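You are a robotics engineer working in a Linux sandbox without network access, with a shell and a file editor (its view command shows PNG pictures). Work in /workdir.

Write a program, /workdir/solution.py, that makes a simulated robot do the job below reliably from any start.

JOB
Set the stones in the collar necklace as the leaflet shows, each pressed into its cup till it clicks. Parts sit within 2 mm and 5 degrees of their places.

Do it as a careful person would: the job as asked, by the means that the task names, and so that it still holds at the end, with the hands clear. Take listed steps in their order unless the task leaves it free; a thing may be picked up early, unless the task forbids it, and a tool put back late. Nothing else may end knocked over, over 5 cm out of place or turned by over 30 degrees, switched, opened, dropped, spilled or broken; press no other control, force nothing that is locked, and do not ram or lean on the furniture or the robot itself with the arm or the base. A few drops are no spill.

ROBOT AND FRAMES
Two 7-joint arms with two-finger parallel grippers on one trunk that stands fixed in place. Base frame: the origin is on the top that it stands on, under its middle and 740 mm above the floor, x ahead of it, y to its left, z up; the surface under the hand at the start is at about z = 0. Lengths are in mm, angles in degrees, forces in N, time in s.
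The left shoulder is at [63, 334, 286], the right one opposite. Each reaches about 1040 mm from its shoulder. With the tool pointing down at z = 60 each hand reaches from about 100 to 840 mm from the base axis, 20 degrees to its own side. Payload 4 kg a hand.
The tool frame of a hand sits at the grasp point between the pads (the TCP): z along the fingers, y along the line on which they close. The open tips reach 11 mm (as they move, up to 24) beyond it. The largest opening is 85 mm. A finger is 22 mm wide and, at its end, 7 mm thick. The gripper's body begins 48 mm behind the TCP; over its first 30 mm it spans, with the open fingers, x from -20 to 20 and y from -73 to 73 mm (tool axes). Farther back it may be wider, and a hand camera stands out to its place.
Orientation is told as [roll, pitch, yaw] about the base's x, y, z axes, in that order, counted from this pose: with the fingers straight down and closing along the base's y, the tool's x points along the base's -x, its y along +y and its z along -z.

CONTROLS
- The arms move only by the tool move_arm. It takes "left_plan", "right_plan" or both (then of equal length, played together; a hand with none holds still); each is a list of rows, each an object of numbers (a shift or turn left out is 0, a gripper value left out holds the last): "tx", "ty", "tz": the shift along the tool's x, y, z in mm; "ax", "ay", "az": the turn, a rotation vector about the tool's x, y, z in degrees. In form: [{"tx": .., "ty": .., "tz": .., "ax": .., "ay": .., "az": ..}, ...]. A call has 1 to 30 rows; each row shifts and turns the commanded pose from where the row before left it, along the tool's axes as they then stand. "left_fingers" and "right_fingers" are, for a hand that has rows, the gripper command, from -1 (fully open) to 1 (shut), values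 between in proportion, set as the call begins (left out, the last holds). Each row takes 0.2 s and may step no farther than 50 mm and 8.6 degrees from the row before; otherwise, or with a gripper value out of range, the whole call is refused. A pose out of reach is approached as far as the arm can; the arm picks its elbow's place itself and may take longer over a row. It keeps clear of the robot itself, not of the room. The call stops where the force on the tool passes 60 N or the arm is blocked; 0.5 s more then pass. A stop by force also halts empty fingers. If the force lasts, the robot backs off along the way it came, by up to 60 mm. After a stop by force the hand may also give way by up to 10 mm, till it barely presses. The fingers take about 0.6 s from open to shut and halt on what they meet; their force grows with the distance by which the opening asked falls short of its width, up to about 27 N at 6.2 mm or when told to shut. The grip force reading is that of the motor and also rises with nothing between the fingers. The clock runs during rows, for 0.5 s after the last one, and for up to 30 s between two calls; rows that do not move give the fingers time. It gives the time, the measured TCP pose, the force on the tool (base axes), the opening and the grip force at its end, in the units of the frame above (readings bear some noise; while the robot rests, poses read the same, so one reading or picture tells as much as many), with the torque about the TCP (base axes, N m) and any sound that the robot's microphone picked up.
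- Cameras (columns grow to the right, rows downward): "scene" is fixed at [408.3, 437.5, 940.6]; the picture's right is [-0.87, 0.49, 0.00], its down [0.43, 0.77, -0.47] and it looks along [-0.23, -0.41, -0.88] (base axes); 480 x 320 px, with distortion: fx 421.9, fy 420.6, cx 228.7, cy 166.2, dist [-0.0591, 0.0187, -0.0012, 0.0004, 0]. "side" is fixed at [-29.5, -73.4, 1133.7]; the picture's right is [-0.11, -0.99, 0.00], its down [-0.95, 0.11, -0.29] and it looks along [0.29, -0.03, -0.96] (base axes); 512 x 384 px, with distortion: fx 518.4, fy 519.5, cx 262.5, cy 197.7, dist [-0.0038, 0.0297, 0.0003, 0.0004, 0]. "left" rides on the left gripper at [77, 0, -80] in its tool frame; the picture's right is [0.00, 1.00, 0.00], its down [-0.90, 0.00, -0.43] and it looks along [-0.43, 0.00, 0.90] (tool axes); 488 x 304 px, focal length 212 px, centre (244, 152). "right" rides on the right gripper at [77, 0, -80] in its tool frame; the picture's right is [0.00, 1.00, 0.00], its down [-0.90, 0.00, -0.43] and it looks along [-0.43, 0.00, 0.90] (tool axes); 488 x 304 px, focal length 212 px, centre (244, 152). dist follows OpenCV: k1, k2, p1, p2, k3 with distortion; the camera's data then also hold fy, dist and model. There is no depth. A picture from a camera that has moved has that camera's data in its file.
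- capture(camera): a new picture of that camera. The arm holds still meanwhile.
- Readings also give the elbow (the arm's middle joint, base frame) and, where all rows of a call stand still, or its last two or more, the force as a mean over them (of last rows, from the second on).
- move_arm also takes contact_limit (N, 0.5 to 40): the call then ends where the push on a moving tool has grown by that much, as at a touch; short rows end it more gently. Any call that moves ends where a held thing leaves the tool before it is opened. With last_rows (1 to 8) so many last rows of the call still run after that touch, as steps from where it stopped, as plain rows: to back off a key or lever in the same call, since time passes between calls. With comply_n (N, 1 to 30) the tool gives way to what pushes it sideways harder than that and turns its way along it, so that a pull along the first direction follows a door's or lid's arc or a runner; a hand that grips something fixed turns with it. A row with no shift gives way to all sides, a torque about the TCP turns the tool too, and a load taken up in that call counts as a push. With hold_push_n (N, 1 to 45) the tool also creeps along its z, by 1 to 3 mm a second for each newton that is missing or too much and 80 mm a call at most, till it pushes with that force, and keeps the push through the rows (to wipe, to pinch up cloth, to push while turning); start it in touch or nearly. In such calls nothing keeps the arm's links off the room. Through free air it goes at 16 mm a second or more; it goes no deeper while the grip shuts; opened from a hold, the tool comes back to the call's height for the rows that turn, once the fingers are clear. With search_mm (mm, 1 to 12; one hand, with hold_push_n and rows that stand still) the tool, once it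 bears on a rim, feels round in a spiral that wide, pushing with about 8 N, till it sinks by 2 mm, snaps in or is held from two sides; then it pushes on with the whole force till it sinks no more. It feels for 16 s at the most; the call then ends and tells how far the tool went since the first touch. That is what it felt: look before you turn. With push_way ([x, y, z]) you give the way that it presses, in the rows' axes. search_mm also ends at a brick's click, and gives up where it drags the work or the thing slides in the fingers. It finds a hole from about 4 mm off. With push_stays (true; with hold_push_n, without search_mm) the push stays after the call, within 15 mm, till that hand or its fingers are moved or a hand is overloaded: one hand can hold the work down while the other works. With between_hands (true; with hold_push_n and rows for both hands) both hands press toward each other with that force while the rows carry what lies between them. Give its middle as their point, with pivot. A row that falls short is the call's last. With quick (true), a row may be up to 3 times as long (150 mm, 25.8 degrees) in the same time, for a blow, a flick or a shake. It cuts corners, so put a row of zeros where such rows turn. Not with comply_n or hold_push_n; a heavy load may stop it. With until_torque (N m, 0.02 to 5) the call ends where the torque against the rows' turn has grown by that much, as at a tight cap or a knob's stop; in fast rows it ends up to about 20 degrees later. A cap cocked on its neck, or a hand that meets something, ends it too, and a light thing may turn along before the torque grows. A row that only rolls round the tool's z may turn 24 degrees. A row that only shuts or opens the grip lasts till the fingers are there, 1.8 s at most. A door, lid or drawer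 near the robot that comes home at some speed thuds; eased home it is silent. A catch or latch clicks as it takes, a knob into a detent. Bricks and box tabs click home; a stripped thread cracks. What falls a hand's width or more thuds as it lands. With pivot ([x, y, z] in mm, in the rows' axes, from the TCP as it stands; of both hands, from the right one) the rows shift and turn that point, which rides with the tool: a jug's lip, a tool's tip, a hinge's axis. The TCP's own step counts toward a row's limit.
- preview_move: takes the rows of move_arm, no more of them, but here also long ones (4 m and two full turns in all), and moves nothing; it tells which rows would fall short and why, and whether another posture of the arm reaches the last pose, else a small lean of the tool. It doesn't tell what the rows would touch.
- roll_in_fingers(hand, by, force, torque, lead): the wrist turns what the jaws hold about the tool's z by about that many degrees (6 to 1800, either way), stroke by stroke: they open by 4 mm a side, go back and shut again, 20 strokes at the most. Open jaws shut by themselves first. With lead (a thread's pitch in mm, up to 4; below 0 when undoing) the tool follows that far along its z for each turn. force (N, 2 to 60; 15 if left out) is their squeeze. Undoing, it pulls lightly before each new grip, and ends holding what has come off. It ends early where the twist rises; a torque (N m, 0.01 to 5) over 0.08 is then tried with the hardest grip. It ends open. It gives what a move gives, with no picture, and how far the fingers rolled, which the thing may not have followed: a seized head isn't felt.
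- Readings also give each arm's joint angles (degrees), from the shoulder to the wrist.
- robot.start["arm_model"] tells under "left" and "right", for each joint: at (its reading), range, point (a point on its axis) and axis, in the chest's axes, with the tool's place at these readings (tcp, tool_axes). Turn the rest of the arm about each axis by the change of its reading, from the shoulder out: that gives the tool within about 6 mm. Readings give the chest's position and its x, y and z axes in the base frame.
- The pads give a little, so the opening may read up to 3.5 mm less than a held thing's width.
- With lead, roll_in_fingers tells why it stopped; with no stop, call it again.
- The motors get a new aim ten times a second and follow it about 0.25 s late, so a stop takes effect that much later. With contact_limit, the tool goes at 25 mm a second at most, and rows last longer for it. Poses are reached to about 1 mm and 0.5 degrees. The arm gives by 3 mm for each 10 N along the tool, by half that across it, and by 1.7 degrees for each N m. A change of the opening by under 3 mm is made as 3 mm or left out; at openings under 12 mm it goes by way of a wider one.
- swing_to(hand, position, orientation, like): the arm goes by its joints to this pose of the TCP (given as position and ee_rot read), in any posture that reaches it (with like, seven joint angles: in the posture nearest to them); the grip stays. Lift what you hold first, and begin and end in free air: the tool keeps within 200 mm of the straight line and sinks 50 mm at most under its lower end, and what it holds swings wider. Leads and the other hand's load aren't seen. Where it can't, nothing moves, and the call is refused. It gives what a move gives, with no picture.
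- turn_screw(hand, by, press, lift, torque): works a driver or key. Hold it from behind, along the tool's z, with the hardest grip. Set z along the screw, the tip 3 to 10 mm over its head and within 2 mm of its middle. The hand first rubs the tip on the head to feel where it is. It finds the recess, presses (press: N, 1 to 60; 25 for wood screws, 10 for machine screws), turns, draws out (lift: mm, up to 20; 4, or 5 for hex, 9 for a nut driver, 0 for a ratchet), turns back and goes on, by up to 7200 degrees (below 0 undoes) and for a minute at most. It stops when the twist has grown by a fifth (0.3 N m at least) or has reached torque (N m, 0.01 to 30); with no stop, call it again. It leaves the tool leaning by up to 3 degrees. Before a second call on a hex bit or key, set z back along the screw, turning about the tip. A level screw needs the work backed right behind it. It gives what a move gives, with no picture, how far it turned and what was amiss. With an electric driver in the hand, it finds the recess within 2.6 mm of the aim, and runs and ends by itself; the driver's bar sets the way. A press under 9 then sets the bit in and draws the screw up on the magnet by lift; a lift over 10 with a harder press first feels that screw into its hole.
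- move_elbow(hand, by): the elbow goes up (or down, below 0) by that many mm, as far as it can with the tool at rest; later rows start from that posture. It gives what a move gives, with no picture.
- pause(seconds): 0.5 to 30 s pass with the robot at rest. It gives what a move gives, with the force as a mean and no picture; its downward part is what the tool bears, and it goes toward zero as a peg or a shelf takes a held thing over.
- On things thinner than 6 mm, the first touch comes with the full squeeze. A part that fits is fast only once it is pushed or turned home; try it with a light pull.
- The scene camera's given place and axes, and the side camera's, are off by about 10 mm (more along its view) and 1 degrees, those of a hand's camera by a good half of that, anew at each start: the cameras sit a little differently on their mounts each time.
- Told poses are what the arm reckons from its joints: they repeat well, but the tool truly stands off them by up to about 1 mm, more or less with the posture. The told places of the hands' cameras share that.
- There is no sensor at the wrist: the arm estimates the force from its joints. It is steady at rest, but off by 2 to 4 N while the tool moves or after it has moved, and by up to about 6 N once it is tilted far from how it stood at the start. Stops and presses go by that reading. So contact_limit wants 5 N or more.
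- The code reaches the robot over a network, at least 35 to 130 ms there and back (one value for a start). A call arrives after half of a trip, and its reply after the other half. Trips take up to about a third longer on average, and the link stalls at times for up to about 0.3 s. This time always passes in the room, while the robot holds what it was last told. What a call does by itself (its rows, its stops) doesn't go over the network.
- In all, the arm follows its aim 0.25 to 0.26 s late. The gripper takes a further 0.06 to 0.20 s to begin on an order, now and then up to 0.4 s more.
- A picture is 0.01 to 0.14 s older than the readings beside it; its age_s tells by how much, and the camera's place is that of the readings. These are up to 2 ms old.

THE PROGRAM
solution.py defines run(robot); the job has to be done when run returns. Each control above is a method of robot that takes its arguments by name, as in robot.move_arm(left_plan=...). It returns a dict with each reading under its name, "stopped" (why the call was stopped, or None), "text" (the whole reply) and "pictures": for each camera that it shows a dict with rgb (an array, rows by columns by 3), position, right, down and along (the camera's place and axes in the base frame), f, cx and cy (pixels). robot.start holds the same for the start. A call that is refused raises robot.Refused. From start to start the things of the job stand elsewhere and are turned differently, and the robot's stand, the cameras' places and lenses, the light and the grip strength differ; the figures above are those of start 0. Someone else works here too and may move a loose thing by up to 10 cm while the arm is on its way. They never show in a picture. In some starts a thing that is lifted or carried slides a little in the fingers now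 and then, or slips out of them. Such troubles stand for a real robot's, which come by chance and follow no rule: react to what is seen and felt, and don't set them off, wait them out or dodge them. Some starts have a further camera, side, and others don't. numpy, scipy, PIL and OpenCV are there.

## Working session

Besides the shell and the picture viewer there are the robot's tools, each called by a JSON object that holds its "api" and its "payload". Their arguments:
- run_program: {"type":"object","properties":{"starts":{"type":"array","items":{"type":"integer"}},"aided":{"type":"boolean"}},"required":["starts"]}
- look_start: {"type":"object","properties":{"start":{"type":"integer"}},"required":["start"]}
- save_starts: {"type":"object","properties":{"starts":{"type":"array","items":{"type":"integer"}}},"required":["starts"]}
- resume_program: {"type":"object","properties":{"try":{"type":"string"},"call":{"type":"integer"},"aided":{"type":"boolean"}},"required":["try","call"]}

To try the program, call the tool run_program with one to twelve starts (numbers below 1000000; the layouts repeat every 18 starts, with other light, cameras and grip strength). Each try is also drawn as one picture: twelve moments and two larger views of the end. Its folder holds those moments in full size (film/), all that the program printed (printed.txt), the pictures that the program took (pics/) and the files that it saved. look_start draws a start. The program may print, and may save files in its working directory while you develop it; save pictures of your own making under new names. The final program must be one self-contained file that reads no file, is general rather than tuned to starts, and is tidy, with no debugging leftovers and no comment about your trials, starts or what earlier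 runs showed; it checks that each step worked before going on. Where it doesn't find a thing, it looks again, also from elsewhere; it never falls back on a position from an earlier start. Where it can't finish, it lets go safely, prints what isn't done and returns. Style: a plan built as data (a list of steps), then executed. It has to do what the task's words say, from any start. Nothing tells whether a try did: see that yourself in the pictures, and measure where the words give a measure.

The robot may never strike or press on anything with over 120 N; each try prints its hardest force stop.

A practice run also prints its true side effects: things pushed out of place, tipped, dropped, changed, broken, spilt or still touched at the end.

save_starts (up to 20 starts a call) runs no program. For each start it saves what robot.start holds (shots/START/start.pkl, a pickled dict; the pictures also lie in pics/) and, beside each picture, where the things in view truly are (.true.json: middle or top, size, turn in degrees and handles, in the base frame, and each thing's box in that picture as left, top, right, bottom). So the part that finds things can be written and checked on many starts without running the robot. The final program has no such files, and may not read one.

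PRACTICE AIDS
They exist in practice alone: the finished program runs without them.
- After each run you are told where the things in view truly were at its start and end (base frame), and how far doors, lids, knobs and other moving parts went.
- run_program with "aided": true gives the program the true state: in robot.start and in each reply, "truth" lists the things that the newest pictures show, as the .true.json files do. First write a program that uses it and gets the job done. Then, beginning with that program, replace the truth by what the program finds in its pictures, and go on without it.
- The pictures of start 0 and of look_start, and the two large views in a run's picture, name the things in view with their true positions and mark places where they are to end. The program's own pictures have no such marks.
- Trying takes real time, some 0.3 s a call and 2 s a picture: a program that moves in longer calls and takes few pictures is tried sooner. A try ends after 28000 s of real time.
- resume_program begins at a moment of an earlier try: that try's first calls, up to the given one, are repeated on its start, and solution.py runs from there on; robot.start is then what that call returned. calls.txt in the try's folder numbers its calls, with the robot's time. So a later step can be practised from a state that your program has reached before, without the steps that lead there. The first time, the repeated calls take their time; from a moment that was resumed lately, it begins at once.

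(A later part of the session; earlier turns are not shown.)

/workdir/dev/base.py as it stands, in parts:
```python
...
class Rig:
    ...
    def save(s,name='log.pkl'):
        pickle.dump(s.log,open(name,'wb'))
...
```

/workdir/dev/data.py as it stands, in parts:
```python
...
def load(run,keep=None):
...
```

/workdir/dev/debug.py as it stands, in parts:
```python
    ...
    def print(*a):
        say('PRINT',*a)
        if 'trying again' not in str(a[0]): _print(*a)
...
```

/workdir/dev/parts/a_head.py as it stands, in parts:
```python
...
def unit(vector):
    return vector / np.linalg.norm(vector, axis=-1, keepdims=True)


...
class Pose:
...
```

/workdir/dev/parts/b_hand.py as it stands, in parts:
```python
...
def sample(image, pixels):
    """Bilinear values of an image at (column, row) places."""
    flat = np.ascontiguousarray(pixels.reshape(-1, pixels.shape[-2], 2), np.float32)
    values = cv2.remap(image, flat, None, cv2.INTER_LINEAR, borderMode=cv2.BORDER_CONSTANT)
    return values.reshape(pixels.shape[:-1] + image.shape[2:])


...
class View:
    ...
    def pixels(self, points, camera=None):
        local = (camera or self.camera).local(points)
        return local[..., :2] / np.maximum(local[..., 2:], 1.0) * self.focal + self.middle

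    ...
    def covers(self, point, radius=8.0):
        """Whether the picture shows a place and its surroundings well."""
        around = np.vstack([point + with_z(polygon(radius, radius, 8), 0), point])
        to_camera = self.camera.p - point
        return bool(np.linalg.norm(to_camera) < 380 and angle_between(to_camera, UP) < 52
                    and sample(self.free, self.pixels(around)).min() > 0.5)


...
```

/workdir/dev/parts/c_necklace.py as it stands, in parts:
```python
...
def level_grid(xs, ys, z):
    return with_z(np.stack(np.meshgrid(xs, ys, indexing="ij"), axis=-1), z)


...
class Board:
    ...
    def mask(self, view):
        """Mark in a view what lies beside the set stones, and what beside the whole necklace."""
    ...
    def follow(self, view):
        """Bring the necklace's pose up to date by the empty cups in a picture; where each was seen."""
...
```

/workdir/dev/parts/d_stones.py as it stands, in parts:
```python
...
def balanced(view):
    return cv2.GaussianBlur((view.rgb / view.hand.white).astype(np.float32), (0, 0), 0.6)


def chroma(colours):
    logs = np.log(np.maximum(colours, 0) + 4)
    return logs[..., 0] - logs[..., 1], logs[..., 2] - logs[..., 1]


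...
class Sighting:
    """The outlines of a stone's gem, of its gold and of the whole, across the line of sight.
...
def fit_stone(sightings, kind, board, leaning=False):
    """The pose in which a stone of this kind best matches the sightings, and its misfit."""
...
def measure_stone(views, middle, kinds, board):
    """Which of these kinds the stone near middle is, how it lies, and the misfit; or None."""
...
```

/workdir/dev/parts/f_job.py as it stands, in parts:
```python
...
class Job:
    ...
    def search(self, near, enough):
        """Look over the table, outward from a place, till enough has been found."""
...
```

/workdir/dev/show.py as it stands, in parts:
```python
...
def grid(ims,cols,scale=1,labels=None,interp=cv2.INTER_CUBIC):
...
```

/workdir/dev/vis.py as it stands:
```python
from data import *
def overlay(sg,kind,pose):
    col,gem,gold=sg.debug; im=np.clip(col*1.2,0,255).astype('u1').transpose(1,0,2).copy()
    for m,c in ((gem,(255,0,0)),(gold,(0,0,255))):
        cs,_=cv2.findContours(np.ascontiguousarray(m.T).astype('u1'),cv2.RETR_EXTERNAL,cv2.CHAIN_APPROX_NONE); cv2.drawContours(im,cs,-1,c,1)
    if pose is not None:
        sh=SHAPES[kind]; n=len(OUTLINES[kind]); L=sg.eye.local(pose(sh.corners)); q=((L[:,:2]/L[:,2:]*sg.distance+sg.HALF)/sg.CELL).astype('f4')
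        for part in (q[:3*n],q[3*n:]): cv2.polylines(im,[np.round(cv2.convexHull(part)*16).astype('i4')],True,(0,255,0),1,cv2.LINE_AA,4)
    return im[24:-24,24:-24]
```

```bash
cd /workdir; awk '{n=substr($1,2)+0} n>=130 && n<=330' runs/019_start15/dbg.txt | cut -c1-200
```

```text
#132   fit pearl 2 (pearl [130.9 91.6 6.80] 180.00 119.61 0.09) T:pear [130.0, 92.0, 6.0] y78.0 t180
#132   plan turn ((r 6.50 -25 233) (r 6.50 -25 86) (r 6.60 -25 116) (r 6.80 -25 262)) 4
#135   fit pearl 2 (pearl [131.0 91.4 6.80] 180.00 161.79 0.18) T:pear [130.0, 92.0, 6.0] y78.0 t180
#135   plan turn ((r 5.60 -25 245) (r 6.30 -25 98)) 2
#139   took [0.41 0.52 0.28] gap 13.70 13.52 held [-6.54 0.00 20.3] pitch -25.00 65.00 (76.50 54.50 -32.10 93.50 47.50 67.60 15.10)
#143   put [-0.02 -0.18 -0.24] [2.20 0.10 5.50] (86.90 83.60 33.50 46.40 13.30 99.00 -131.00)
#148   fit pearl 1 (pearl [371.9 56.7 16.8] 90.00 26.67 0.26) T:pear [372.0, 55.0, 17.0] y-150.0 t90
#151   fit pearl 2 (pearl [372.3 56.2 16.8] 90.00 26.92 0.40) T:pear [372.0, 55.0, 17.0] y-150.0 t90
#151   plan turn ((r 4.20 -10 67) (r 4.50 -15 67) (r 4.60 -5 67) (r 4.60 0 66) (r 4.80 -20 67) (r 5.60 32 247)) 11
#154   fit pearl 2 (pearl [374.5 52.0 15.2] 0.00 -112.93 0.14) T:pear [372.0, 55.0, 17.0] y-150.0 t90
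#154   plan set ((r 2.30 0 62) (r 2.80 0 92) (r 3.20 0 182) (r 3.30 -10 61) (r 3.30 0 212) (r 3.40 0 242)) 20
#158   took [-0.10 -0.26 -0.25] gap 15.20 13.52 held [0.00 -0.00 26.7] pitch 0.00 0.00 (59.70 44.70 14.80 96.40 -16.00 41.20 -104.90)
#158 PRINT Step 2, pearl: the fingers didn't close on the stone's band; trying again.
#162   put [0.25 -0.45 -0.10] [-0.20 -1.60 4.30] (59.10 44.80 13.10 95.80 -14.20 41.30 -99.00)
#170   fit pearl 1 (pearl [371.0 62.2 16.8] 90.00 13.29 0.27) T:pear [371.0, 61.0, 17.0] y-166.0 t90
#173   fit pearl 2 (pearl [371.8 61.7 16.8] 90.00 13.30 0.41) T:pear [371.0, 61.0, 17.0] y-166.0 t90
#173   plan turn ((r 4.20 -10 53) (r 4.50 -15 53) (r 4.60 -5 52) (r 4.70 0 52) (r 4.80 -20 53) (r 5.60 -25 53)) 11
#176 PRINT Step 2, pearl: the stone doesn't lie as it did; trying again.
#180   fit None 1 (pearl [191.2 264.4 6.76] 90.00 -2.84 0.66) T:pear [191.0, 264.0, 7.0] y177.0 t90
#183   fit None 2 (pearl [191.0 264.8 6.76] 90.00 -5.20 0.46) T:pear [191.0, 264.0, 7.0] y177.0 t90
#183   plan turn ((r 7.40 -25 7)) 1
#183   plan shift ((r 1.40 0 187) (r 1.50 10 187) (r 1.50 -10 187) (r 2.60 20 187) (r 3.90 -20 187) (l 5.20 -30 114)) 6
#186   fit pearl 2 (pearl [191.2 265.0 6.76] 90.00 -5.09 0.28) T:pear [191.0, 264.0, 7.0] y177.0 t90
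#186   plan turn ((r 7.80 -25 7)) 1
#186   plan shift ((r 0.30 0 187) (r 0.50 10 187) (r 0.50 -10 187) (r 2.10 20 187) (r 3.40 -20 187) (l 5.20 -30 114)) 6
#190   took [-0.12 0.35 0.39] gap 14.00 13.52 held [3.65 -0.00 19.4] pitch -0.00 -0.00 (69.30 58.70 -17.60 67.10 17.70 57.00 -3.90)
#193   put [-0.08 0.30 -0.41] [0.30 -0.60 1.40] (59.80 49.60 -12.20 85.10 12.80 46.80 -16.60)
#198   fit pearl 1 (pearl [273.2 167.4 15.2] 0.00 0.00 0.00) T:pear [271.0, 166.0, 17.0] y151.0 t90
#198   plan set ((r 3.00 0 158) (r 3.00 0 188) (r 3.10 0 128) (r 3.10 0 218) (r 3.20 0 98) (r 3.30 0 248)) 20
#201   fit pearl 2 (pearl [272.4 166.4 16.8] 90.00 -24.51 0.56) T:pear [271.0, 166.0, 17.0] y151.0 t90
#201   plan turn () 0
#201   plan shift ((r 0.70 0 179) (r 0.80 10 179) (r 0.80 -10 179) (r 1.40 -20 179) (l 2.00 -10 103) (l 2.30 -20 104)) 16
#204   fit pearl 2 (pearl [272.0 166.3 16.8] 90.00 -29.25 0.59) T:pear [271.0, 166.0, 17.0] y151.0 t90
#204   plan turn () 0
#204   plan shift ((r 0.10 0 174) (r 0.20 -10 174) (r 0.20 10 174) (r 1.30 -20 174) (l 2.00 -10 99) (l 2.30 -20 99)) 16
#208   took [0.21 -0.72 -0.41] gap 13.70 13.52 held [3.65 0.00 19.4] pitch -0.00 0.00 (59.60 49.60 -12.40 85.10 12.70 47.00 -15.90)
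#211   put [0.22 -0.20 -1.01] [0.30 -0.60 2.30] (59.70 49.80 -12.20 84.80 12.50 47.10 -16.50)
#216   fit pearl 1 (pearl [273.3 167.6 16.8] 90.00 -30.11 0.69) T:pear [272.0, 167.0, 17.0] y150.0 t90
#219   fit pearl 2 (pearl [273.0 167.6 16.8] 90.00 -29.14 0.22) T:pear [272.0, 167.0, 17.0] y150.0 t90
#219   plan turn () 0
#219   plan shift ((r 1.10 0 174) (r 1.20 -10 174) (r 1.20 10 174) (r 1.80 -20 174) (l 2.10 -10 99) (l 2.30 -20 99)) 16
#222   fit pearl 2 (pearl [273.3 167.1 16.8] 90.00 -29.91 0.39) T:pear [272.0, 167.0, 17.0] y150.0 t90
#222   plan turn () 0
#222   plan shift ((r 0.10 0 173) (r 0.20 -10 173) (r 0.20 10 173) (r 1.30 -20 173) (l 2.10 -10 98) (l 2.30 -20 98)) 16
#226   took [-0.04 -0.40 -0.51] gap 14.00 13.52 held [3.65 -0.00 19.4] pitch -0.00 -0.00 (59.90 49.70 -12.00 84.90 12.80 47.00 -16.70)
#229   put [0.32 -0.20 -1.11] [1.10 -0.30 1.60] (60.00 49.70 -12.00 84.90 12.80 46.90 -16.80)
#234   fit pearl 1 (pearl [276.3 167.1 15.2] 0.00 0.00 0.00) T:pear [275.0, 165.0, 17.0] y150.0 t90
#234   plan set ((r 3.00 0 159) (r 3.00 0 189) (r 3.10 0 129) (r 3.10 0 219) (r 3.20 0 99) (r 3.30 0 249)) 20
#237   fit pearl 2 (pearl [275.4 165.8 16.8] 90.00 -29.41 0.55) T:pear [275.0, 165.0, 17.0] y150.0 t90
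#237   plan turn () 0
#237   plan shift ((r 0.10 0 174) (r 0.80 10 174) (r 0.80 -10 174) (r 1.40 -20 174) (l 2.00 -10 98) (l 2.30 -20 99)) 16
#241   took [-0.05 0.27 0.19] gap 13.70 13.52 held [3.65 0.00 19.4] pitch -0.00 -0.00 (59.50 49.60 -12.20 85.00 12.80 47.00 -15.90)
#244   put [-0.08 0.50 0.19] [1.20 -0.10 2.90] (59.90 49.60 -12.10 85.00 12.60 46.90 -16.60)
#249   fit pearl 1 (pearl [273.9 168.5 15.2] 0.00 0.00 0.00) T:pear [272.0, 167.0, 17.0] y150.0 t90
#249   plan set ((r 3.00 0 158) (r 3.00 0 188) (r 3.10 0 128) (r 3.10 0 218) (r 3.20 0 98) (r 3.30 0 248)) 20
#252   fit pearl 2 (pearl [273.1 167.4 16.8] 90.00 -24.73 0.55) T:pear [272.0, 167.0, 17.0] y150.0 t90
#252   plan turn () 0
#252   plan shift ((r 0.70 0 178) (r 0.80 -10 178) (r 0.80 10 178) (r 1.40 -20 178) (l 2.00 -10 103) (l 2.30 -20 103)) 16
#255   fit pearl 2 (pearl [272.7 167.2 16.8] 90.00 -29.85 0.60) T:pear [272.0, 167.0, 17.0] y150.0 t90
#255   plan turn () 0
#255   plan shift ((r 0.10 0 173) (r 0.20 -10 173) (r 0.20 10 173) (r 1.30 -20 173) (l 2.10 -10 98) (l 2.30 -20 98)) 16
#259   took [-0.13 -0.37 0.19] gap 13.70 13.52 held [3.65 0.00 19.4] pitch 0.00 0.00 (59.20 49.70 -13.10 85.00 13.60 47.10 -17.30)
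#262   put [0.32 -0.20 -1.01] [0.20 -0.50 1.70] (59.20 49.80 -13.10 84.90 13.60 47.10 -17.30)
#267   fit pearl 1 (pearl [273.8 169.0 15.2] 0.00 0.00 0.00) T:pear [272.0, 167.0, 17.0] y150.0 t90
#267   plan set ((r 3.00 0 158) (r 3.00 0 188) (r 3.10 0 128) (r 3.10 0 218) (r 3.20 0 98) (r 3.30 0 248)) 20
#270   fit pearl 2 (pearl [273.1 167.9 16.8] 90.00 -23.54 0.53) T:pear [272.0, 167.0, 17.0] y150.0 t90
#270   plan turn () 0
#270   plan shift ((r 0.70 0 180) (r 0.80 10 180) (r 0.80 -10 180) (r 1.40 -20 180) (l 1.90 -10 104) (l 2.30 -20 105)) 16
#273   fit pearl 2 (pearl [272.6 167.7 16.8] 90.00 -29.23 0.57) T:pear [272.0, 167.0, 17.0] y150.0 t90
#273   plan turn () 0
#273   plan shift ((r 0.10 0 174) (r 0.20 -10 174) (r 0.20 10 174) (r 1.30 -20 174) (l 2.10 -10 99) (l 2.30 -20 99)) 16
#277   took [0.76 -0.32 -0.01] gap 13.70 13.52 held [3.65 -0.00 19.4] pitch -0.00 0.00 (59.40 49.80 -13.00 84.80 13.60 47.30 -16.80)
#280   put [0.62 -0.20 -0.91] [-0.20 0.00 1.30] (59.40 49.90 -12.80 84.90 13.50 47.10 -17.20)
#285   fit pearl 1 (pearl [273.3 168.7 15.2] 0.00 0.00 0.00) T:pear [271.0, 167.0, 17.0] y150.0 t90
#285   plan set ((r 3.00 0 158) (r 3.00 0 188) (r 3.10 0 128) (r 3.10 0 218) (r 3.20 0 98) (r 3.30 0 248)) 20
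#288   fit pearl 2 (pearl [272.4 167.4 16.8] 90.00 -24.13 0.53) T:pear [271.0, 167.0, 17.0] y150.0 t90
#288   plan turn () 0
#288   plan shift ((r 0.70 0 179) (r 0.80 10 179) (r 0.80 -10 179) (r 1.40 -20 179) (l 2.00 -10 104) (l 2.30 -20 104)) 16
#291   fit pearl 2 (pearl [272.2 167.5 16.8] 90.00 -29.62 0.57) T:pear [271.0, 167.0, 17.0] y150.0 t90
#291   plan turn () 0
#291   plan shift ((r 0.10 0 173) (r 0.20 -10 174) (r 0.20 10 173) (r 1.30 -20 174) (l 2.10 -10 98) (l 2.30 -20 99)) 16
#295   took [0.61 0.11 -0.41] gap 13.70 13.52 held [3.65 -0.00 19.4] pitch 0.00 0.00 (59.40 49.80 -12.80 84.90 13.20 47.00 -16.90)
#298   put [0.02 0.20 -1.51] [-0.50 0.20 2.10] (59.40 49.80 -12.80 85.00 13.20 46.80 -17.00)
#303   fit pearl 1 (pearl [272.8 167.2 16.8] 90.00 -30.37 0.73) T:pear [272.0, 166.0, 17.0] y150.0 t90
#306   fit pearl 2 (pearl [272.6 167.2 16.8] 90.00 -29.38 0.24) T:pear [272.0, 166.0, 17.0] y150.0 t90
#306   plan turn () 0
#306   plan shift ((r 1.10 0 174) (r 1.20 -10 174) (r 1.20 10 174) (r 1.80 -20 174) (l 2.10 -10 98) (l 2.30 -20 99)) 16
#309   fit pearl 2 (pearl [272.8 166.8 16.8] 90.00 -30.99 0.39) T:pear [272.0, 166.0, 17.0] y150.0 t90
#309   plan turn () 0
#309   plan shift ((r 0.10 0 172) (r 0.20 -10 172) (r 0.20 10 172) (r 1.30 -20 172) (l 2.10 -10 97) (l 2.30 -20 97)) 16
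#313   took [-0.18 -0.42 0.09] gap 13.70 13.52 held [3.65 0.00 19.4] pitch -0.00 -0.00 (59.60 49.60 -12.40 85.10 12.90 47.00 -17.70)
#316   put [0.32 -0.00 -0.11] [0.30 -0.50 3.40] (59.50 49.70 -12.60 84.90 13.10 47.10 -17.00)
#321   fit pearl 1 (pearl [273.5 167.6 16.8] 90.00 -29.66 0.72) T:pear [273.0, 167.0, 17.0] y150.0 t90
#324   fit pearl 2 (pearl [273.2 167.9 16.8] 90.00 -28.00 0.23) T:pear [273.0, 167.0, 17.0] y150.0 t90
#324   plan turn () 0
#324   plan shift ((r 1.10 0 175) (r 1.20 -10 175) (r 1.30 10 175) (r 1.80 -20 175) (l 2.00 -10 100) (l 2.30 -20 100)) 16
#327   fit pearl 2 (pearl [273.7 167.5 16.8] 90.00 -30.01 0.38) T:pear [273.0, 167.0, 17.0] y150.0 t90
#327   plan turn () 0
#327   plan shift ((r 0.10 0 173) (r 0.20 -10 173) (r 0.20 10 173) (r 1.30 -20 173) (l 2.10 -10 98) (l 2.30 -20 98)) 16
```

```bash
cd /workdir/dev; cat > t5.py <<'E'
from vis import *
import time
ims=[];labs=[]
def show(r,tags):
    for v in load(r,lambda e:e['tag'] in tags):
        b=v.board; b.follow(v); b.mask(v)
        T=[t for t in v.truth if t['name'].startswith('pearl') and t['tilt']==90]
        T=min(T,key=lambda t:np.linalg.norm(np.array(t['centre'])-v.tool([0,0,60])))
        P=np.array(T['centre'],float)
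        sg=Sighting(v,P,'pearl')
        pose=None;c=-1
        if sg.outlines: pose,c=fit_stone([sg],'pearl',b)
        raw=np.clip(sg.debug[0]*1.2,0,255).astype('u1').transpose(1,0,2)[24:-24,24:-24]
        ims.extend([raw,overlay(sg,'pearl',pose)]); labs.extend([f'{v.tag}',f'{c:.2f} {sg.gold_share:.2f}'])
show('019_start8',(152,155,158,170,185,203,206,218,221,229))
show('019_start15',(148,151,154,176,180,183,198,201,216,219))
save('a.png',grid(ims,8,1.4,labs))
E
python t5.py
```

```text
(no output)
```

View /workdir/dev/a.png

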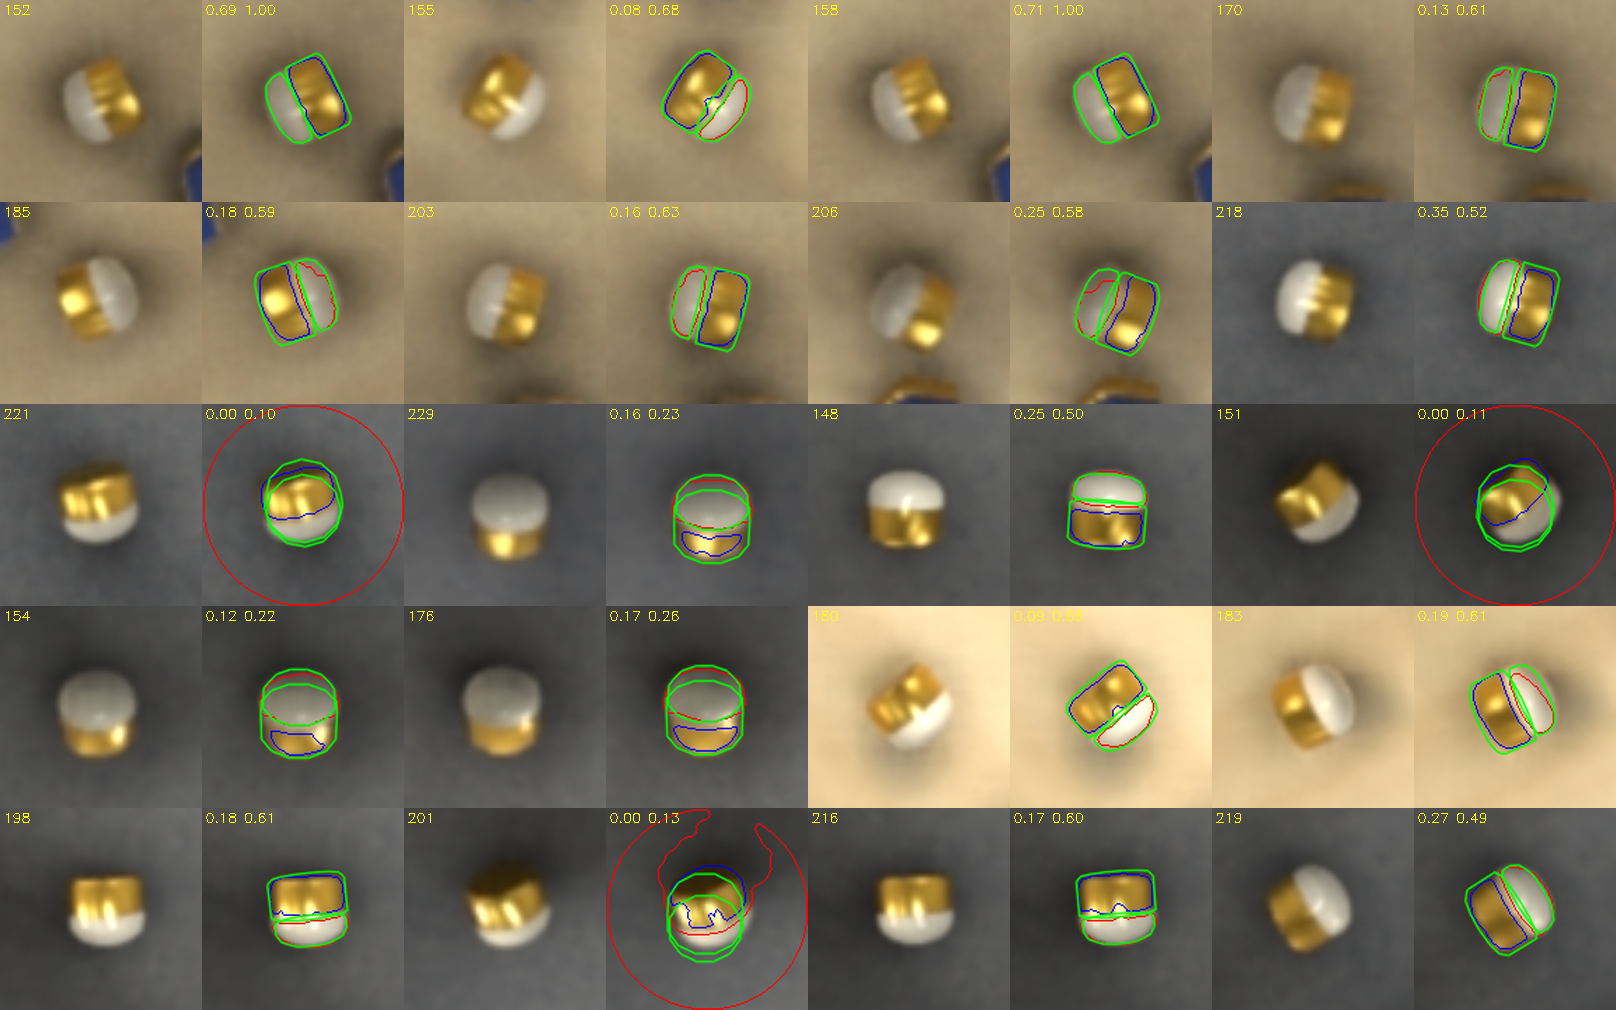

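```bash
cd /workdir/dev; cat > t6.py <<'E'
from vis import *
ims=[];labs=[]
def crop(v,P,half=18,cell=0.25):
    sight=unit(P-v.camera.p); right=unit(np.cross(v.camera.R[:,1],sight)); eye=Pose(v.camera.p,np.column_stack([right,np.cross(sight,right),sight]))
    st=np.arange(-half,half,cell); g=level_grid(st,st,np.linalg.norm(P-v.camera.p))
    return sample(balanced(v),v.pixels(eye(g))).transpose(1,0,2)
def panels(col):
    r,b=chroma(col)
    f=lambda x,lo,hi:np.dstack([np.clip((x-lo)/(hi-lo)*255,0,255).astype('u1')]*3)
    return [np.clip(col*1.2,0,255).astype('u1'),cv2.applyColorMap(f(b,-0.5,0.1),cv2.COLORMAP_JET)[...,::-1],cv2.applyColorMap(f(r,-0.1,0.3),cv2.COLORMAP_JET)[...,::-1]]
def show(r,tags,P=None):
    for v in load(r,lambda e:e['tag'] in tags):
        T=[t for t in v.truth if t['name'].startswith('pearl') and t['tilt']==90]
        if P is None:
            T=min(T,key=lambda t:np.linalg.norm(np.array(t['centre'])-v.tool([0,0,60]))); Q=np.array(T['centre'],float)
        else: Q=np.array(P,float)
        ims.extend(panels(crop(v,Q))); labs.extend([v.tag,'blue','red'])
if __name__=='__main__':
    show('019_start8',(152,170,206,221,229))
    show('019_start15',(151,154,180,183,201))
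    show('019_start8',(247,250,253,256,259),(373,-48,31))
    save('a.png',grid(ims,9,1.2,labs))
E
python t6.py; python - <<'E'
import pickle
d=pickle.load(open('/workdir/runs/019_start8/log.pkl','rb')); print([e['tag'] for e in d['log']][:90])
E
```

```text
[4, 7, 10, 13, 16, 26, 29, 32, 35, 41, 44, 47, 50, 53, 56, 59, 62, 65, 68, 71, 78, 90, 93, 103, 106, 109, 116, 129, 132, 139, 152, 155, 158, 161, 164, 167, 170, 173, 176, 179, 182, 185, 188, 191, 194, 197, 200, 203, 206, 218, 221, 229, 236, 247, 250, 253, 256, 259, 262, 265, 268, 271, 274, 277, 280, 283, 286, 289, 292, 295, 298, 301, 304, 307, 310, 318, 322, 330, 339, 342, 345, 358, 366, 369, 372, 375, 383, 387, 390, 393]
```

View /workdir/dev/a.png

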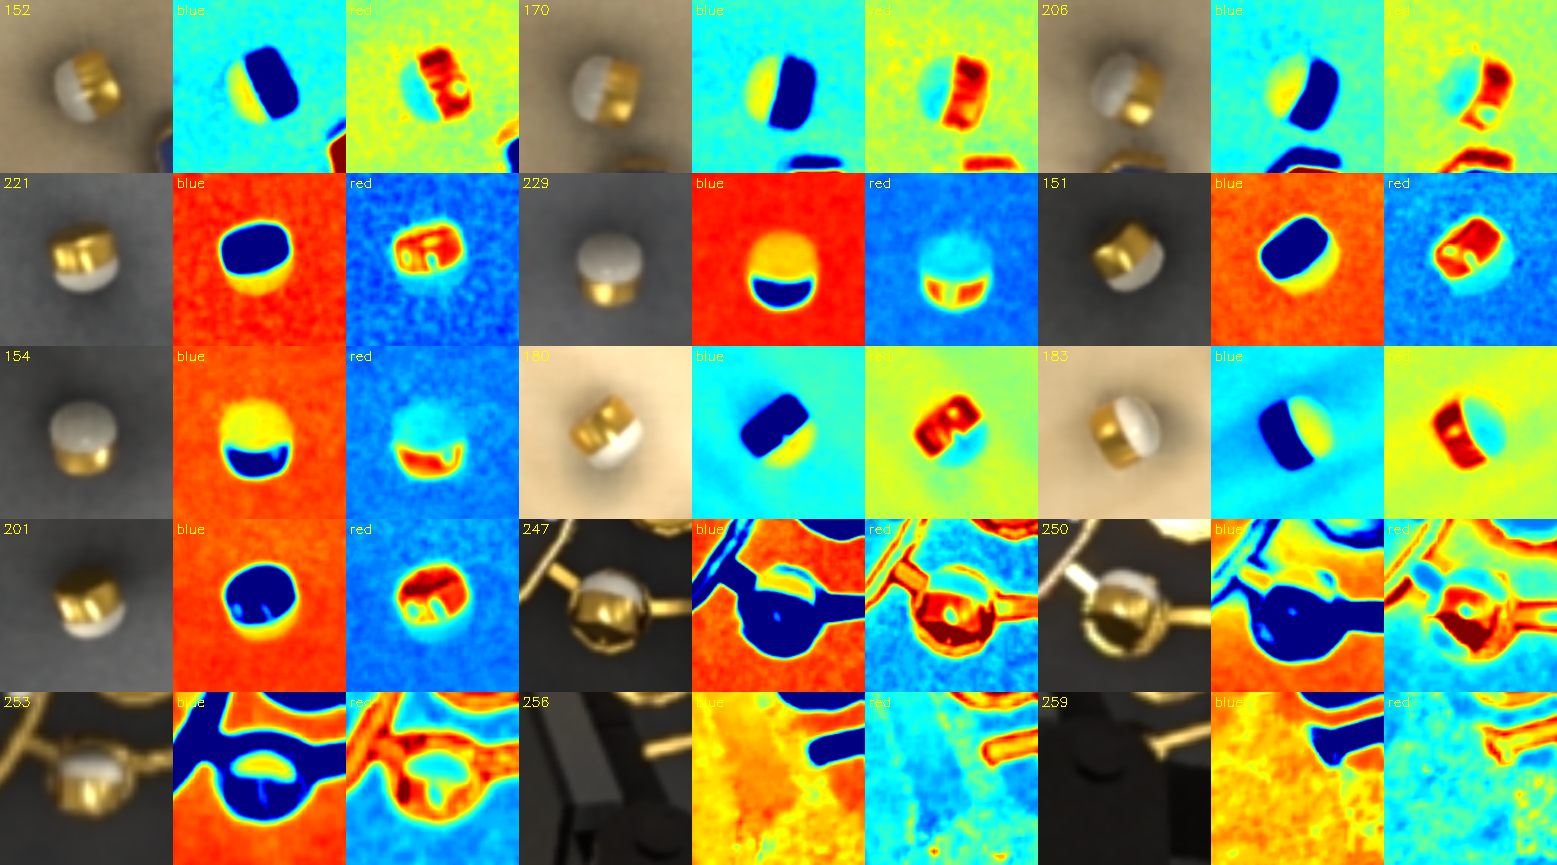

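```bash
cd /workdir/dev; cp -r parts parts_019; cat > t7.py <<'E'
# replay all single-view and two-view pearl fits of given runs
from vis import *
import sys,time
runs=sys.argv[2:]; out=open(sys.argv[1],'w')
for r in runs:
    L=[l for l in open(f'../runs/{r}/dbg.txt') if ' fit ' in l and 'T:pear' in l]
    items={}
    for l in L:
        m=re.search(r'T:\w+ (\[.*?\]) y(\S+) t(\S+)',l); items[int(l.split()[0][1:])]=(np.array(eval(m.group(1)),float),float(m.group(2)),float(m.group(3)))
    if r=='019_start15': items={k:v for k,v in items.items() if k<240}; items[176]=items[173]
    prev=None
    for v in sorted(load(r,lambda e:e['tag'] in items),key=lambda v:v.tag):
        P,y,t=items[v.tag]; b=v.board; b.follow(v); b.mask(v)
        if not v.covers(P): continue
        for vs in [[v]]+([[prev[0],v]] if prev and np.linalg.norm(prev[1]-P)<1.5 else []):
            res=measure_stone(vs,P+[0.7,-0.7,0],['pearl'],b)
            if res is None: print(r,v.tag,len(vs),t,'NONE',file=out); continue
            k,pose,c=res; e=pose([0,0,6])-P
            print(r,v.tag,len(vs),t,round(pose.tilt),*(f'{x:.2f}' for x in (e[0],e[1],c)),v.side,P[2],file=out,flush=True)
        prev=(v,P)
E
cat > t7s.py <<'E'
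import sys,numpy as np,collections
for f in sys.argv[1:]:
    R=[l.split() for l in open(f)]; print(f,len(R),'none',[(r[0],r[1]) for r in R if r[4]=='NONE'])
    R=[r for r in R if r[4]!='NONE']
    print(' wrong',[(r[0][4:],r[1],r[2],r[3],r[4],r[7]) for r in R if abs(float(r[3])-float(r[4]))>10])
    for t in (0,90,180):
      for n in '12':
        G=[r for r in R if float(r[3])==t and abs(float(r[4])-t)<10 and r[2]==n]
        if not G: continue
        E=np.array([[float(x) for x in r[5:8]] for r in G]); print(' ',t,n,len(G),'mean',E[:,:2].mean(0).round(2),'sd',E[:,:2].std(0).round(2),'cost',np.percentile(E[:,2],[50,90,100]).round(2))
E
R="019_start0 019_start1 019_start2 019_start3 019_start8 019_start9 019_start13 019_start15 013_start4 013_start6 013_start7"; time python t7.py old.txt $R; python t7s.py old.txt
```

```text
old.txt 214 none []
 wrong [('start0', '105', '1', '0.0', '90', '0.04'), ('start8', '221', '1', '90.0', '0', '0.00'), ('start8', '229', '2', '90.0', '0', '0.15'), ('start15', '135', '1', '180.0', '90', '0.24'), ('start15', '151', '1', '90.0', '0', '0.00'), ('start15', '154', '2', '90.0', '0', '0.13'), ('start15', '173', '1', '90.0', '0', '0.00'), ('start15', '176', '2', '90.0', '0', '0.14'), ('start15', '201', '1', '90.0', '0', '0.00'), ('start15', '204', '1', '90.0', '0', '0.00'), ('start15', '204', '2', '90.0', '0', '0.00'), ('start15', '222', '1', '90.0', '0', '0.00'), ('start15', '237', '1', '90.0', '0', '0.00')]
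  0 1 91 mean [-0.13 -0.05] sd [0.74 0.48] cost [0.05 0.08 0.35]
  0 2 47 mean [-0.11 -0.1 ] sd [0.81 0.49] cost [0.05 0.08 0.27]
  90 1 32 mean [0.46 0.61] sd [0.54 1.3 ] cost [0.19 0.68 0.77]
  90 2 27 mean [0.57 0.18] sd [0.61 0.85] cost [0.36 0.53 0.76]
  180 1 2 mean [ 0.71 -0.34] sd [0.14 0.04] cost [0.09 0.11 0.11]
  180 2 2 mean [ 0.93 -0.51] sd [0.08 0.12] cost [0.14 0.17 0.18]
real	0m9.991s
user	0m11.145s
sys	0m0.255s
```

```bash
cd /workdir; grep -h PRINT runs/019_*/dbg.txt | sed 's/#[0-9]* PRINT Step [0-9], //' | sed 's/^[a-z]*: //' | sort | uniq -c | sort -rn; for s in 0 1 2 3 9 13; do echo == $s; grep -E "PRINT|HEARD|STOP|stray" runs/019_start$s/dbg.txt | cut -c1-150; tail -1 runs/019_start$s/calls.txt | cut -c1-100; done; grep -h " seat " runs/019_*/dbg.txt | awk '{print $3,$4}' | sort | uniq -c
```

```text
     11 there is no place to look from; trying again.
      3 the stone doesn't lie as it did; trying again.
      3 no loose pearl stone was found; trying again.
      2 the stone doesn't sit in its cup; trying again.
      1 the stone doesn't sink into its cup; trying again.
      1 the fingers didn't close on the stone's band; trying again.
      1 stopped in row 9 (right hand): the held thing left the tool; the commanded pose is now the measured one; trying again.
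      1 stopped in row 9 (left hand): the arm was blocked (arm near the robot's body); the commanded pose is now the measured one; trying again.
      1 stopped in row 3 (right hand): the held thing left the tool; the commanded pose is now the measured one; trying again.
      1 stopped in row 17 (left hand): the held thing left the tool; the commanded pose is now the measured one; trying again.
      1 stopped in row 11 (right hand): the held thing left the tool; the commanded pose is now the measured one; trying again.
      1 a finger came down on something; trying again.
      1 #606 PRINT Not done: step 2 pearl, step 3 round, step 3 round, step 3 round, step 4 oval, step 4 oval, step 4 oval, step 4 oval, step 5 square, step 5 square, step 6 teardrop, step 6 hexagon.
      1 #603 PRINT Stopped: a pearl stone couldn't be set.
      1 #502 PRINT All stones are set.
      1 #496 PRINT All stones are set.
      1 #491 PRINT All stones are set.
      1 #484 PRINT All stones are set.
      1 #481 PRINT All stones are set.
      1 #456 PRINT All stones are set.
      1 #388 PRINT Not done: step 2 pearl, step 2 pearl, step 3 round, step 3 round, step 3 round, step 4 oval, step 4 oval, step 4 oval, step 4 oval, step 5 square, step 5 square, step 6 teardrop, step 6 hexagon.
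      1 #385 PRINT Stopped: a pearl stone couldn't be set.
== 0
#199    STOP stopped in row 9 (left hand): the arm was blocked (arm near the robot's body); the command (-0.70 -1.10 -1.30) (-1.20 0.60 1.10) (88.70 5
#199 PRINT Step 3, round: stopped in row 9 (left hand): the arm was blocked (arm near the robot's body); the commanded pose is now the measured one; t
#331 PRINT Step 4, oval: the stone doesn't sit in its cup; trying again.
#456 PRINT All stones are set.
456 579.6 s move_arm
== 1
#496 PRINT All stones are set.
496 730.2 s move_arm
== 2
#484 PRINT All stones are set.
484 671.0 s move_arm
== 3
#239 PRINT Step 3, round: the stone doesn't sink into its cup; trying again.
#481 PRINT All stones are set.
481 628.2 s move_arm
== 9
#75    STOP stopped in row 9 (right hand): the held thing left the tool; the commanded pose is now the (1.10 2.40 0.30) (1.40 -0.30 -1.40) (-41.60 -24
#75 PRINT Step 2, pearl: stopped in row 9 (right hand): the held thing left the tool; the commanded pose is now the measured one; trying again.
#162    STOP stopped in row 3 (right hand): the held thing left the tool; the commanded pose is now the (1.10 2.50 0.60) (1.80 0.40 0.00) (-41.70 -24.
#162 PRINT Step 2, pearl: stopped in row 3 (right hand): the held thing left the tool; the commanded pose is now the measured one; trying again.
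#348    STOP stopped in row 17 (left hand): the held thing left the tool; the commanded pose is now the (-1.10 -0.30 1.60) (0.90 -1.00 -1.70) (46.20 5
#348 PRINT Step 4, oval: stopped in row 17 (left hand): the held thing left the tool; the commanded pose is now the measured one; trying again.
#502 PRINT All stones are set.
502 631.1 s move_arm
== 13
#78 PRINT Step 2, pearl: a finger came down on something; trying again.
#491 PRINT All stones are set.
491 618.1 s move_arm
      1 (-0.80 -1.40
      1 (-0.80 1.40
      7 (-1.60 0
      1 (-3.20 0
     98 (0 0
      1 (0.80 -1.40
      4 (0.80 1.40
     10 (1.60 0
      1 (3.20 0
```

```bash
cd /workdir; w(){ awk -v a=$2 -v b=$3 '{n=substr($1,2)+0} n>=a && n<=b' runs/019_start$1/dbg.txt | cut -c1-260; echo; }; w 0 192 206; w 0 316 352; w 3 222 250; w 13 66 92; w 8 548 570 | head -30
```

```text
#194   top [-0.12 0.39 0.30] [-1.50 2.50 7.60] 0.00
#195    press [-0.52 1.82 -8.67] [-0.46 0.01 0.10] [-1.10 3.30 15.6] ()
#196    press [-1.60 5.24 -14.5] [-0.76 0.41 -1.20] [-0.70 -1.00 22.3] (snap)
#197 CUP round [53.1 -54.1 27.0]
#199    STOP stopped in row 9 (left hand): the arm was blocked (arm near the robot's body); the command (-0.70 -1.10 -1.30) (-1.20 0.60 1.10) (88.70 54.80 23.70 64.80 -27.60 51.90 26.30) (-63.30 -7.90 70.20 110.10 7.60 72.70 -98.60)
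#199 PRINT Step 3, round: stopped in row 9 (left hand): the arm was blocked (arm near the robot's body); the commanded pose is now the measured one; trying again.
#201    preview (row 1 (row 1: the arm would meet the robot's body; short by 3.0 mm and 0.0 degrees; no clear posture reaches the last pose from here; it does with the tool turned by [-10.0, 10.0, -3.0] degrees about the base axes))
#204   fit round 1 (round [182.6 -428.8 15.2] 0.00 -91.88 0.03) T:roun [183.0, -429.0, 16.0] y-31.0 t0
#204   plan set ((l 5.20 20 154) (l 5.90 10 184) (r 6.50 -20 172) (l 6.60 20 124) (r 6.80 -20 202) (l 6.80 -20 334)) 8

#316   fit oval 2 (oval [236.2 -428.6 15.2] 0.00 -41.01 0.06) T:oval [237.0, -429.0, 16.0] y-131.0 t0
#316   plan set ((r 4.90 -20 158) (r 5.90 -10 158) (r 6.20 -20 179) (r 6.30 -10 179) (r 8.50 -20 237) (l 9.20 -20 327)) 6
#320   took [2.05 0.02 1.17] gap 14.80 14.76 held [8.75 -0.00 27.6] pitch -20.00 -20.00 (-37.70 33.40 -1.20 133.30 -7.90 32.60 -6.80)
#324   hover cup [-0.85 -0.33 0.00] true ([7.01 0.12 22.8] 2) [5.89 -0.00 23.5]
#325   above [-0.94 0.38 5.21]
#326   seat (0 0 0) [1.15 0.05 0.21] [0.00 0.50 11.2]
#331   top [0.09 -0.05 0.80] [-1.90 -1.10 13.9] 0.00
#331 PRINT Step 4, oval: the stone doesn't sit in its cup; trying again.
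#335   fit oval 1 (oval [290.2 -30.5 27.2] 0.00 -0.25 0.06) T:oval [291.0, -30.0, 32.0] y88.0 t12
#338   fit oval 2 (oval [289.9 -30.5 30.5] 0.00 1.87 0.11) T:oval [291.0, -30.0, 32.0] y88.0 t12
#338   plan set ((r 3.30 0 118) (r 3.60 0 298) (l 4.00 0 230) (r 4.20 -10 119) (l 4.40 0 50) (r 4.70 0 241)) 20
#341   fit oval 2 (oval [290.2 -30.3 32.2] 0.00 -0.55 0.22) T:oval [291.0, -30.0, 32.0] y88.0 t12
#341   plan set ((r 2.40 0 116) (r 3.30 -10 116) (r 3.60 0 296) (l 3.90 0 227) (l 4.40 0 47) (r 4.60 20 116)) 20
#345   took [0.34 -0.22 -0.04] gap 14.80 14.76 held [7.50 0.00 26.7] pitch 0.00 0.00 (49.00 33.00 -6.10 118.90 7.20 28.70 -71.00)
#348   hover cup [0.29 -0.41 0.00] true ([7.49 0.14 21.7] 12) [7.13 0.00 20.6]
#349   above [-0.22 0.46 5.90]
#350   seat (0 0 0) [-0.12 -0.13 0.50] [-3.40 -0.90 12.5]

#225   took [0.34 -0.22 -0.47] gap 17.10 17.39 held [-8.75 0.00 27.6] pitch 20.00 20.00 (76.10 66.30 -4.50 47.60 7.60 46.60 -7.70)
#228   hover cup [1.32 -0.55 0.00] true ([-7.91 -0.35 24.3] 1) [-6.82 0.00 21.4]
#229   above [-0.12 0.67 5.60]
#230   seat (0 0 0) [0.52 0.03 3.40] [0.30 4.30 13.8]
#231   seat (1.60 0 0) [1.08 -0.12 3.40] [-1.90 1.50 12.9]
#232   seat (-1.60 0 0) [0.23 0.03 3.50] [1.60 5.20 13.4]
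#233   seat (0.80 1.40 0) [0.59 0.52 3.30] [1.60 0.60 10.9]
#234   seat (-0.80 -1.40 0) [0.37 -0.26 3.40] [-0.60 5.40 14.5]
#235   seat (0.80 -1.40 0) [0.58 -0.47 3.50] [-1.80 5.10 13.1]
#236   seat (-0.80 1.40 0) [0.23 0.17 3.40] [2.40 2.20 11.5]
#237   seat (3.20 0 0) [1.15 -0.05 3.40] [-2.40 0.20 12.6]
#238   seat (-3.20 0 0) [0.09 -0.25 3.40] [2.40 6.20 14.1]
#239   seat (0.80 1.40 0) [0.73 0.38 3.20] [2.50 -0.80 12.8]
#239 PRINT Step 3, round: the stone doesn't sink into its cup; trying again.
#243   put [0.23 0.31 3.30] [0.10 0.50 8.10] (-1.30 49.70 -38.70 104.50 15.10 35.00 81.20)

#68   searched [304.0 -418.0 10.0] 10 15
#68 CUP pearl [69.3 29.2 27.0]
#71   fit pearl 1 (pearl [194.6 64.0 5.20] 0.00 -149.39 0.07) T:pear [194.0, 64.0, 6.0] y-176.0 t0
#71   plan set ((r 4.00 0 273) (r 4.20 0 304) (r 4.50 10 274) (r 4.70 0 124) (r 4.70 0 93) (r 5.10 -10 124)) 20
#74   fit pearl 2 (pearl [195.0 63.5 5.20] 0.00 -149.87 0.06) T:pear [194.0, 64.0, 6.0] y-176.0 t0
#74   plan set ((r 3.50 0 273) (r 4.00 10 274) (r 4.20 0 303) (r 4.60 0 123) (r 4.70 0 93) (r 5.10 -10 124)) 16
#78 PRINT Step 2, pearl: a finger came down on something; trying again.
#82   fit pearl 1 (pearl [157.1 120.5 5.20] 0.00 -151.20 0.06) T:pear [157.0, 121.0, 6.0] y-129.0 t0
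#82   plan set ((r 2.80 0 266) (r 2.80 0 296) (r 2.90 0 236) (r 3.00 0 206) (r 3.10 0 176) (r 3.30 0 146)) 20
#85   fit pearl 2 (pearl [157.6 120.1 5.20] 0.00 -151.60 0.05) T:pear [157.0, 121.0, 6.0] y-129.0 t0
#85   plan set ((r 2.20 0 266) (r 2.80 0 296) (r 2.80 0 236) (r 2.90 0 206) (r 3.00 0 176) (r 3.10 -10 266)) 20
#89   took [0.23 -0.16 -0.35] gap 13.70 13.52 held [0.00 0.00 26.7] pitch 0.00 0.00 (44.10 59.00 -57.30 102.10 60.60 55.80 35.80)
#92   hover cup [-0.29 0.51 0.00] true ([1.24 0.97 20.3] 0) [0.27 0.00 20.3]

#550   searched [106.7 116.7 10.0] 47 11
#553   searched [96.0 -298.0 10.0] 33 11
#556   searched [15.0 -185.0 10.0] 17 11
#556    no way [518.6 -90.4 152.2 85.4 0.00 0.00 0.00] [224.3 -92.2 152.2 99.9 0.00 0.00 0.00]
#559   searched [10.0 100.0 10.0] 10 11
#562   searched [266.7 336.7 10.0] 7 11
#565   searched [400.0 -490.0 10.0] 4 11
#565    no way [785.7 -66.1 116.1 168.7 0.00 28.0 -0.00] [745.4 -99.4 116.0 236.1 0.00 28.0 0.00]
#565    no way [785.7 -66.1 116.1 168.7 0.00 28.0 -0.00] [693.3 -98.9 101.9 215.6 -0.00 28.0 0.00]
#565    no way [785.7 -66.1 116.1 168.7 0.00 28.0 -0.00] [740.9 -100.0 130.1 236.6 -0.00 15.0 -0.00]
#565 switch to right
```

```bash
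cd /workdir; w(){ awk -v a=$2 -v b=$3 '{n=substr($1,2)+0} n>=a && n<=b' runs/019_start$1/dbg.txt | cut -c1-260; echo; }; w 8 570 582 | head -30; sed -n '75,80p' runs/019_start13/calls.txt | cut -c1-200; w 3 214 225; w 3 243 262; w 0 350 360; grep -h " took " runs/019_*/dbg.txt | awk '{gsub(/[][]/,""); print $5}' | sort -n | awk '{a[NR]=$1} END{print a[1],a[int(NR*.1)],a[int(NR/2)],a[int(NR*.9)],a[NR-2],a[NR-1],a[NR]}'
```

```text
#572   searched [13.3 -476.7 10.0] 1 11
#572    no way [150.3 -107.3 158.2 169.6 -0.00 -15.0 -0.00] [616.9 103.0 130.1 122.0 0.00 15.0 -0.00]
#572    no way [150.3 -107.3 158.2 169.6 -0.00 -15.0 -0.00] [595.3 100.0 116.0 145.0 0.00 28.0 -0.00]
#572    no way [150.3 -107.3 158.2 169.6 -0.00 -15.0 -0.00] [654.7 103.6 116.0 101.4 0.00 28.0 -0.00]
#572    no way [150.3 -107.3 158.2 169.6 -0.00 -15.0 -0.00] [569.1 101.9 101.9 143.1 0.00 28.0 -0.00]
#572    no way [150.3 -107.3 158.2 169.6 -0.00 -15.0 -0.00] [672.0 97.8 137.0 287.3 -0.00 -15.0 -0.00]
#572 switch to left
#581   searched [0.00 350.0 10.0] 0 11
#581 PRINT Step 2, pearl: no loose pearl stone was found; trying again.
#582    no way [93.0 158.3 154.9 173.1 0.00 -28.0 0.00] [87.8 -152.6 155.2 173.4 -0.00 -28.0 -0.00]
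#582    no way [93.0 158.3 154.9 173.1 0.00 -28.0 0.00] [85.4 -159.3 155.2 160.1 -0.00 -28.0 -0.00]
#582 switch to right

75 107.2 s preview_move
76 108.2 s move_arm
77 109.9 s move_arm
78 111.1 s move_arm
79 112.3 s move_arm
80 112.5 s preview_move
#214    press [-1.66 3.96 -16.0] [0.25 0.26 -1.50] [-1.10 1.20 22.7] (snap)
#215 CUP round [53.1 -54.1 27.0]
#218   fit round 1 (round [232.5 -427.9 15.2] 0.00 1.94 0.03) T:roun [233.0, -429.0, 16.0] y-31.0 t0
#218   plan set ((l 5.30 20 184) (l 5.40 20 154) (r 5.90 -20 196) (r 5.90 -20 167) (r 6.00 -20 137) (r 6.00 -20 226)) 10
#221   fit round 2 (round [232.5 -427.9 15.2] 0.00 1.07 0.05) T:roun [233.0, -429.0, 16.0] y-31.0 t0
#221   plan set ((l 4.70 20 183) (l 5.30 20 153) (r 5.90 -20 196) (r 5.90 -20 166) (r 6.00 -20 225) (r 6.00 -20 136)) 10
#225   took [0.34 -0.22 -0.47] gap 17.10 17.39 held [-8.75 0.00 27.6] pitch 20.00 20.00 (76.10 66.30 -4.50 47.60 7.60 46.60 -7.70)

#243   put [0.23 0.31 3.30] [0.10 0.50 8.10] (-1.30 49.70 -38.70 104.50 15.10 35.00 81.20)
#251   fit round 1 (round [419.8 58.3 15.2] 0.00 -137.81 0.04) T:roun [420.0, 58.0, 16.0] y-76.0 t0
#251   plan set ((l 2.40 0 94) (l 2.50 0 124) (l 2.60 0 64) (l 2.80 0 154) (l 3.10 0 274) (l 3.10 0 184)) 20
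#254   fit round 2 (round [419.5 58.9 15.2] 0.00 -77.81 0.04) T:roun [420.0, 58.0, 16.0] y-76.0 t0
#254   plan set ((l 1.80 0 94) (l 2.50 0 124) (l 2.60 0 64) (l 2.80 0 154) (l 2.90 -10 94) (l 3.00 0 274)) 20
#258   took [-0.01 0.04 -0.28] gap 17.10 17.39 held [0.00 -0.00 26.6] pitch 0.00 0.00 (20.10 44.00 -25.60 104.60 29.20 38.00 59.80)
#261   hover cup [1.07 -0.05 0.00] true ([-0.56 -0.47 20.6] 0) [0.03 -0.00 20.3]
#262   above [0.30 -0.42 5.40]

#350   seat (0 0 0) [-0.12 -0.13 0.50] [-3.40 -0.90 12.5]
#355   top [-0.20 -0.13 -0.40] [-1.30 -0.60 10.6] 0.00
#356    press [0.13 -0.81 -6.73] [-0.17 -0.04 -0.50] [0.30 -0.80 14.9] ()
#357    press [0.44 -1.97 -11.7] [-0.17 -0.04 -1.50] [-3.20 -1.90 25.9] (snap)
#358 CUP square [86.8 58.2 27.0]

-1.27 -0.67 -0.13 0.67 1.58 1.96 2.82
```

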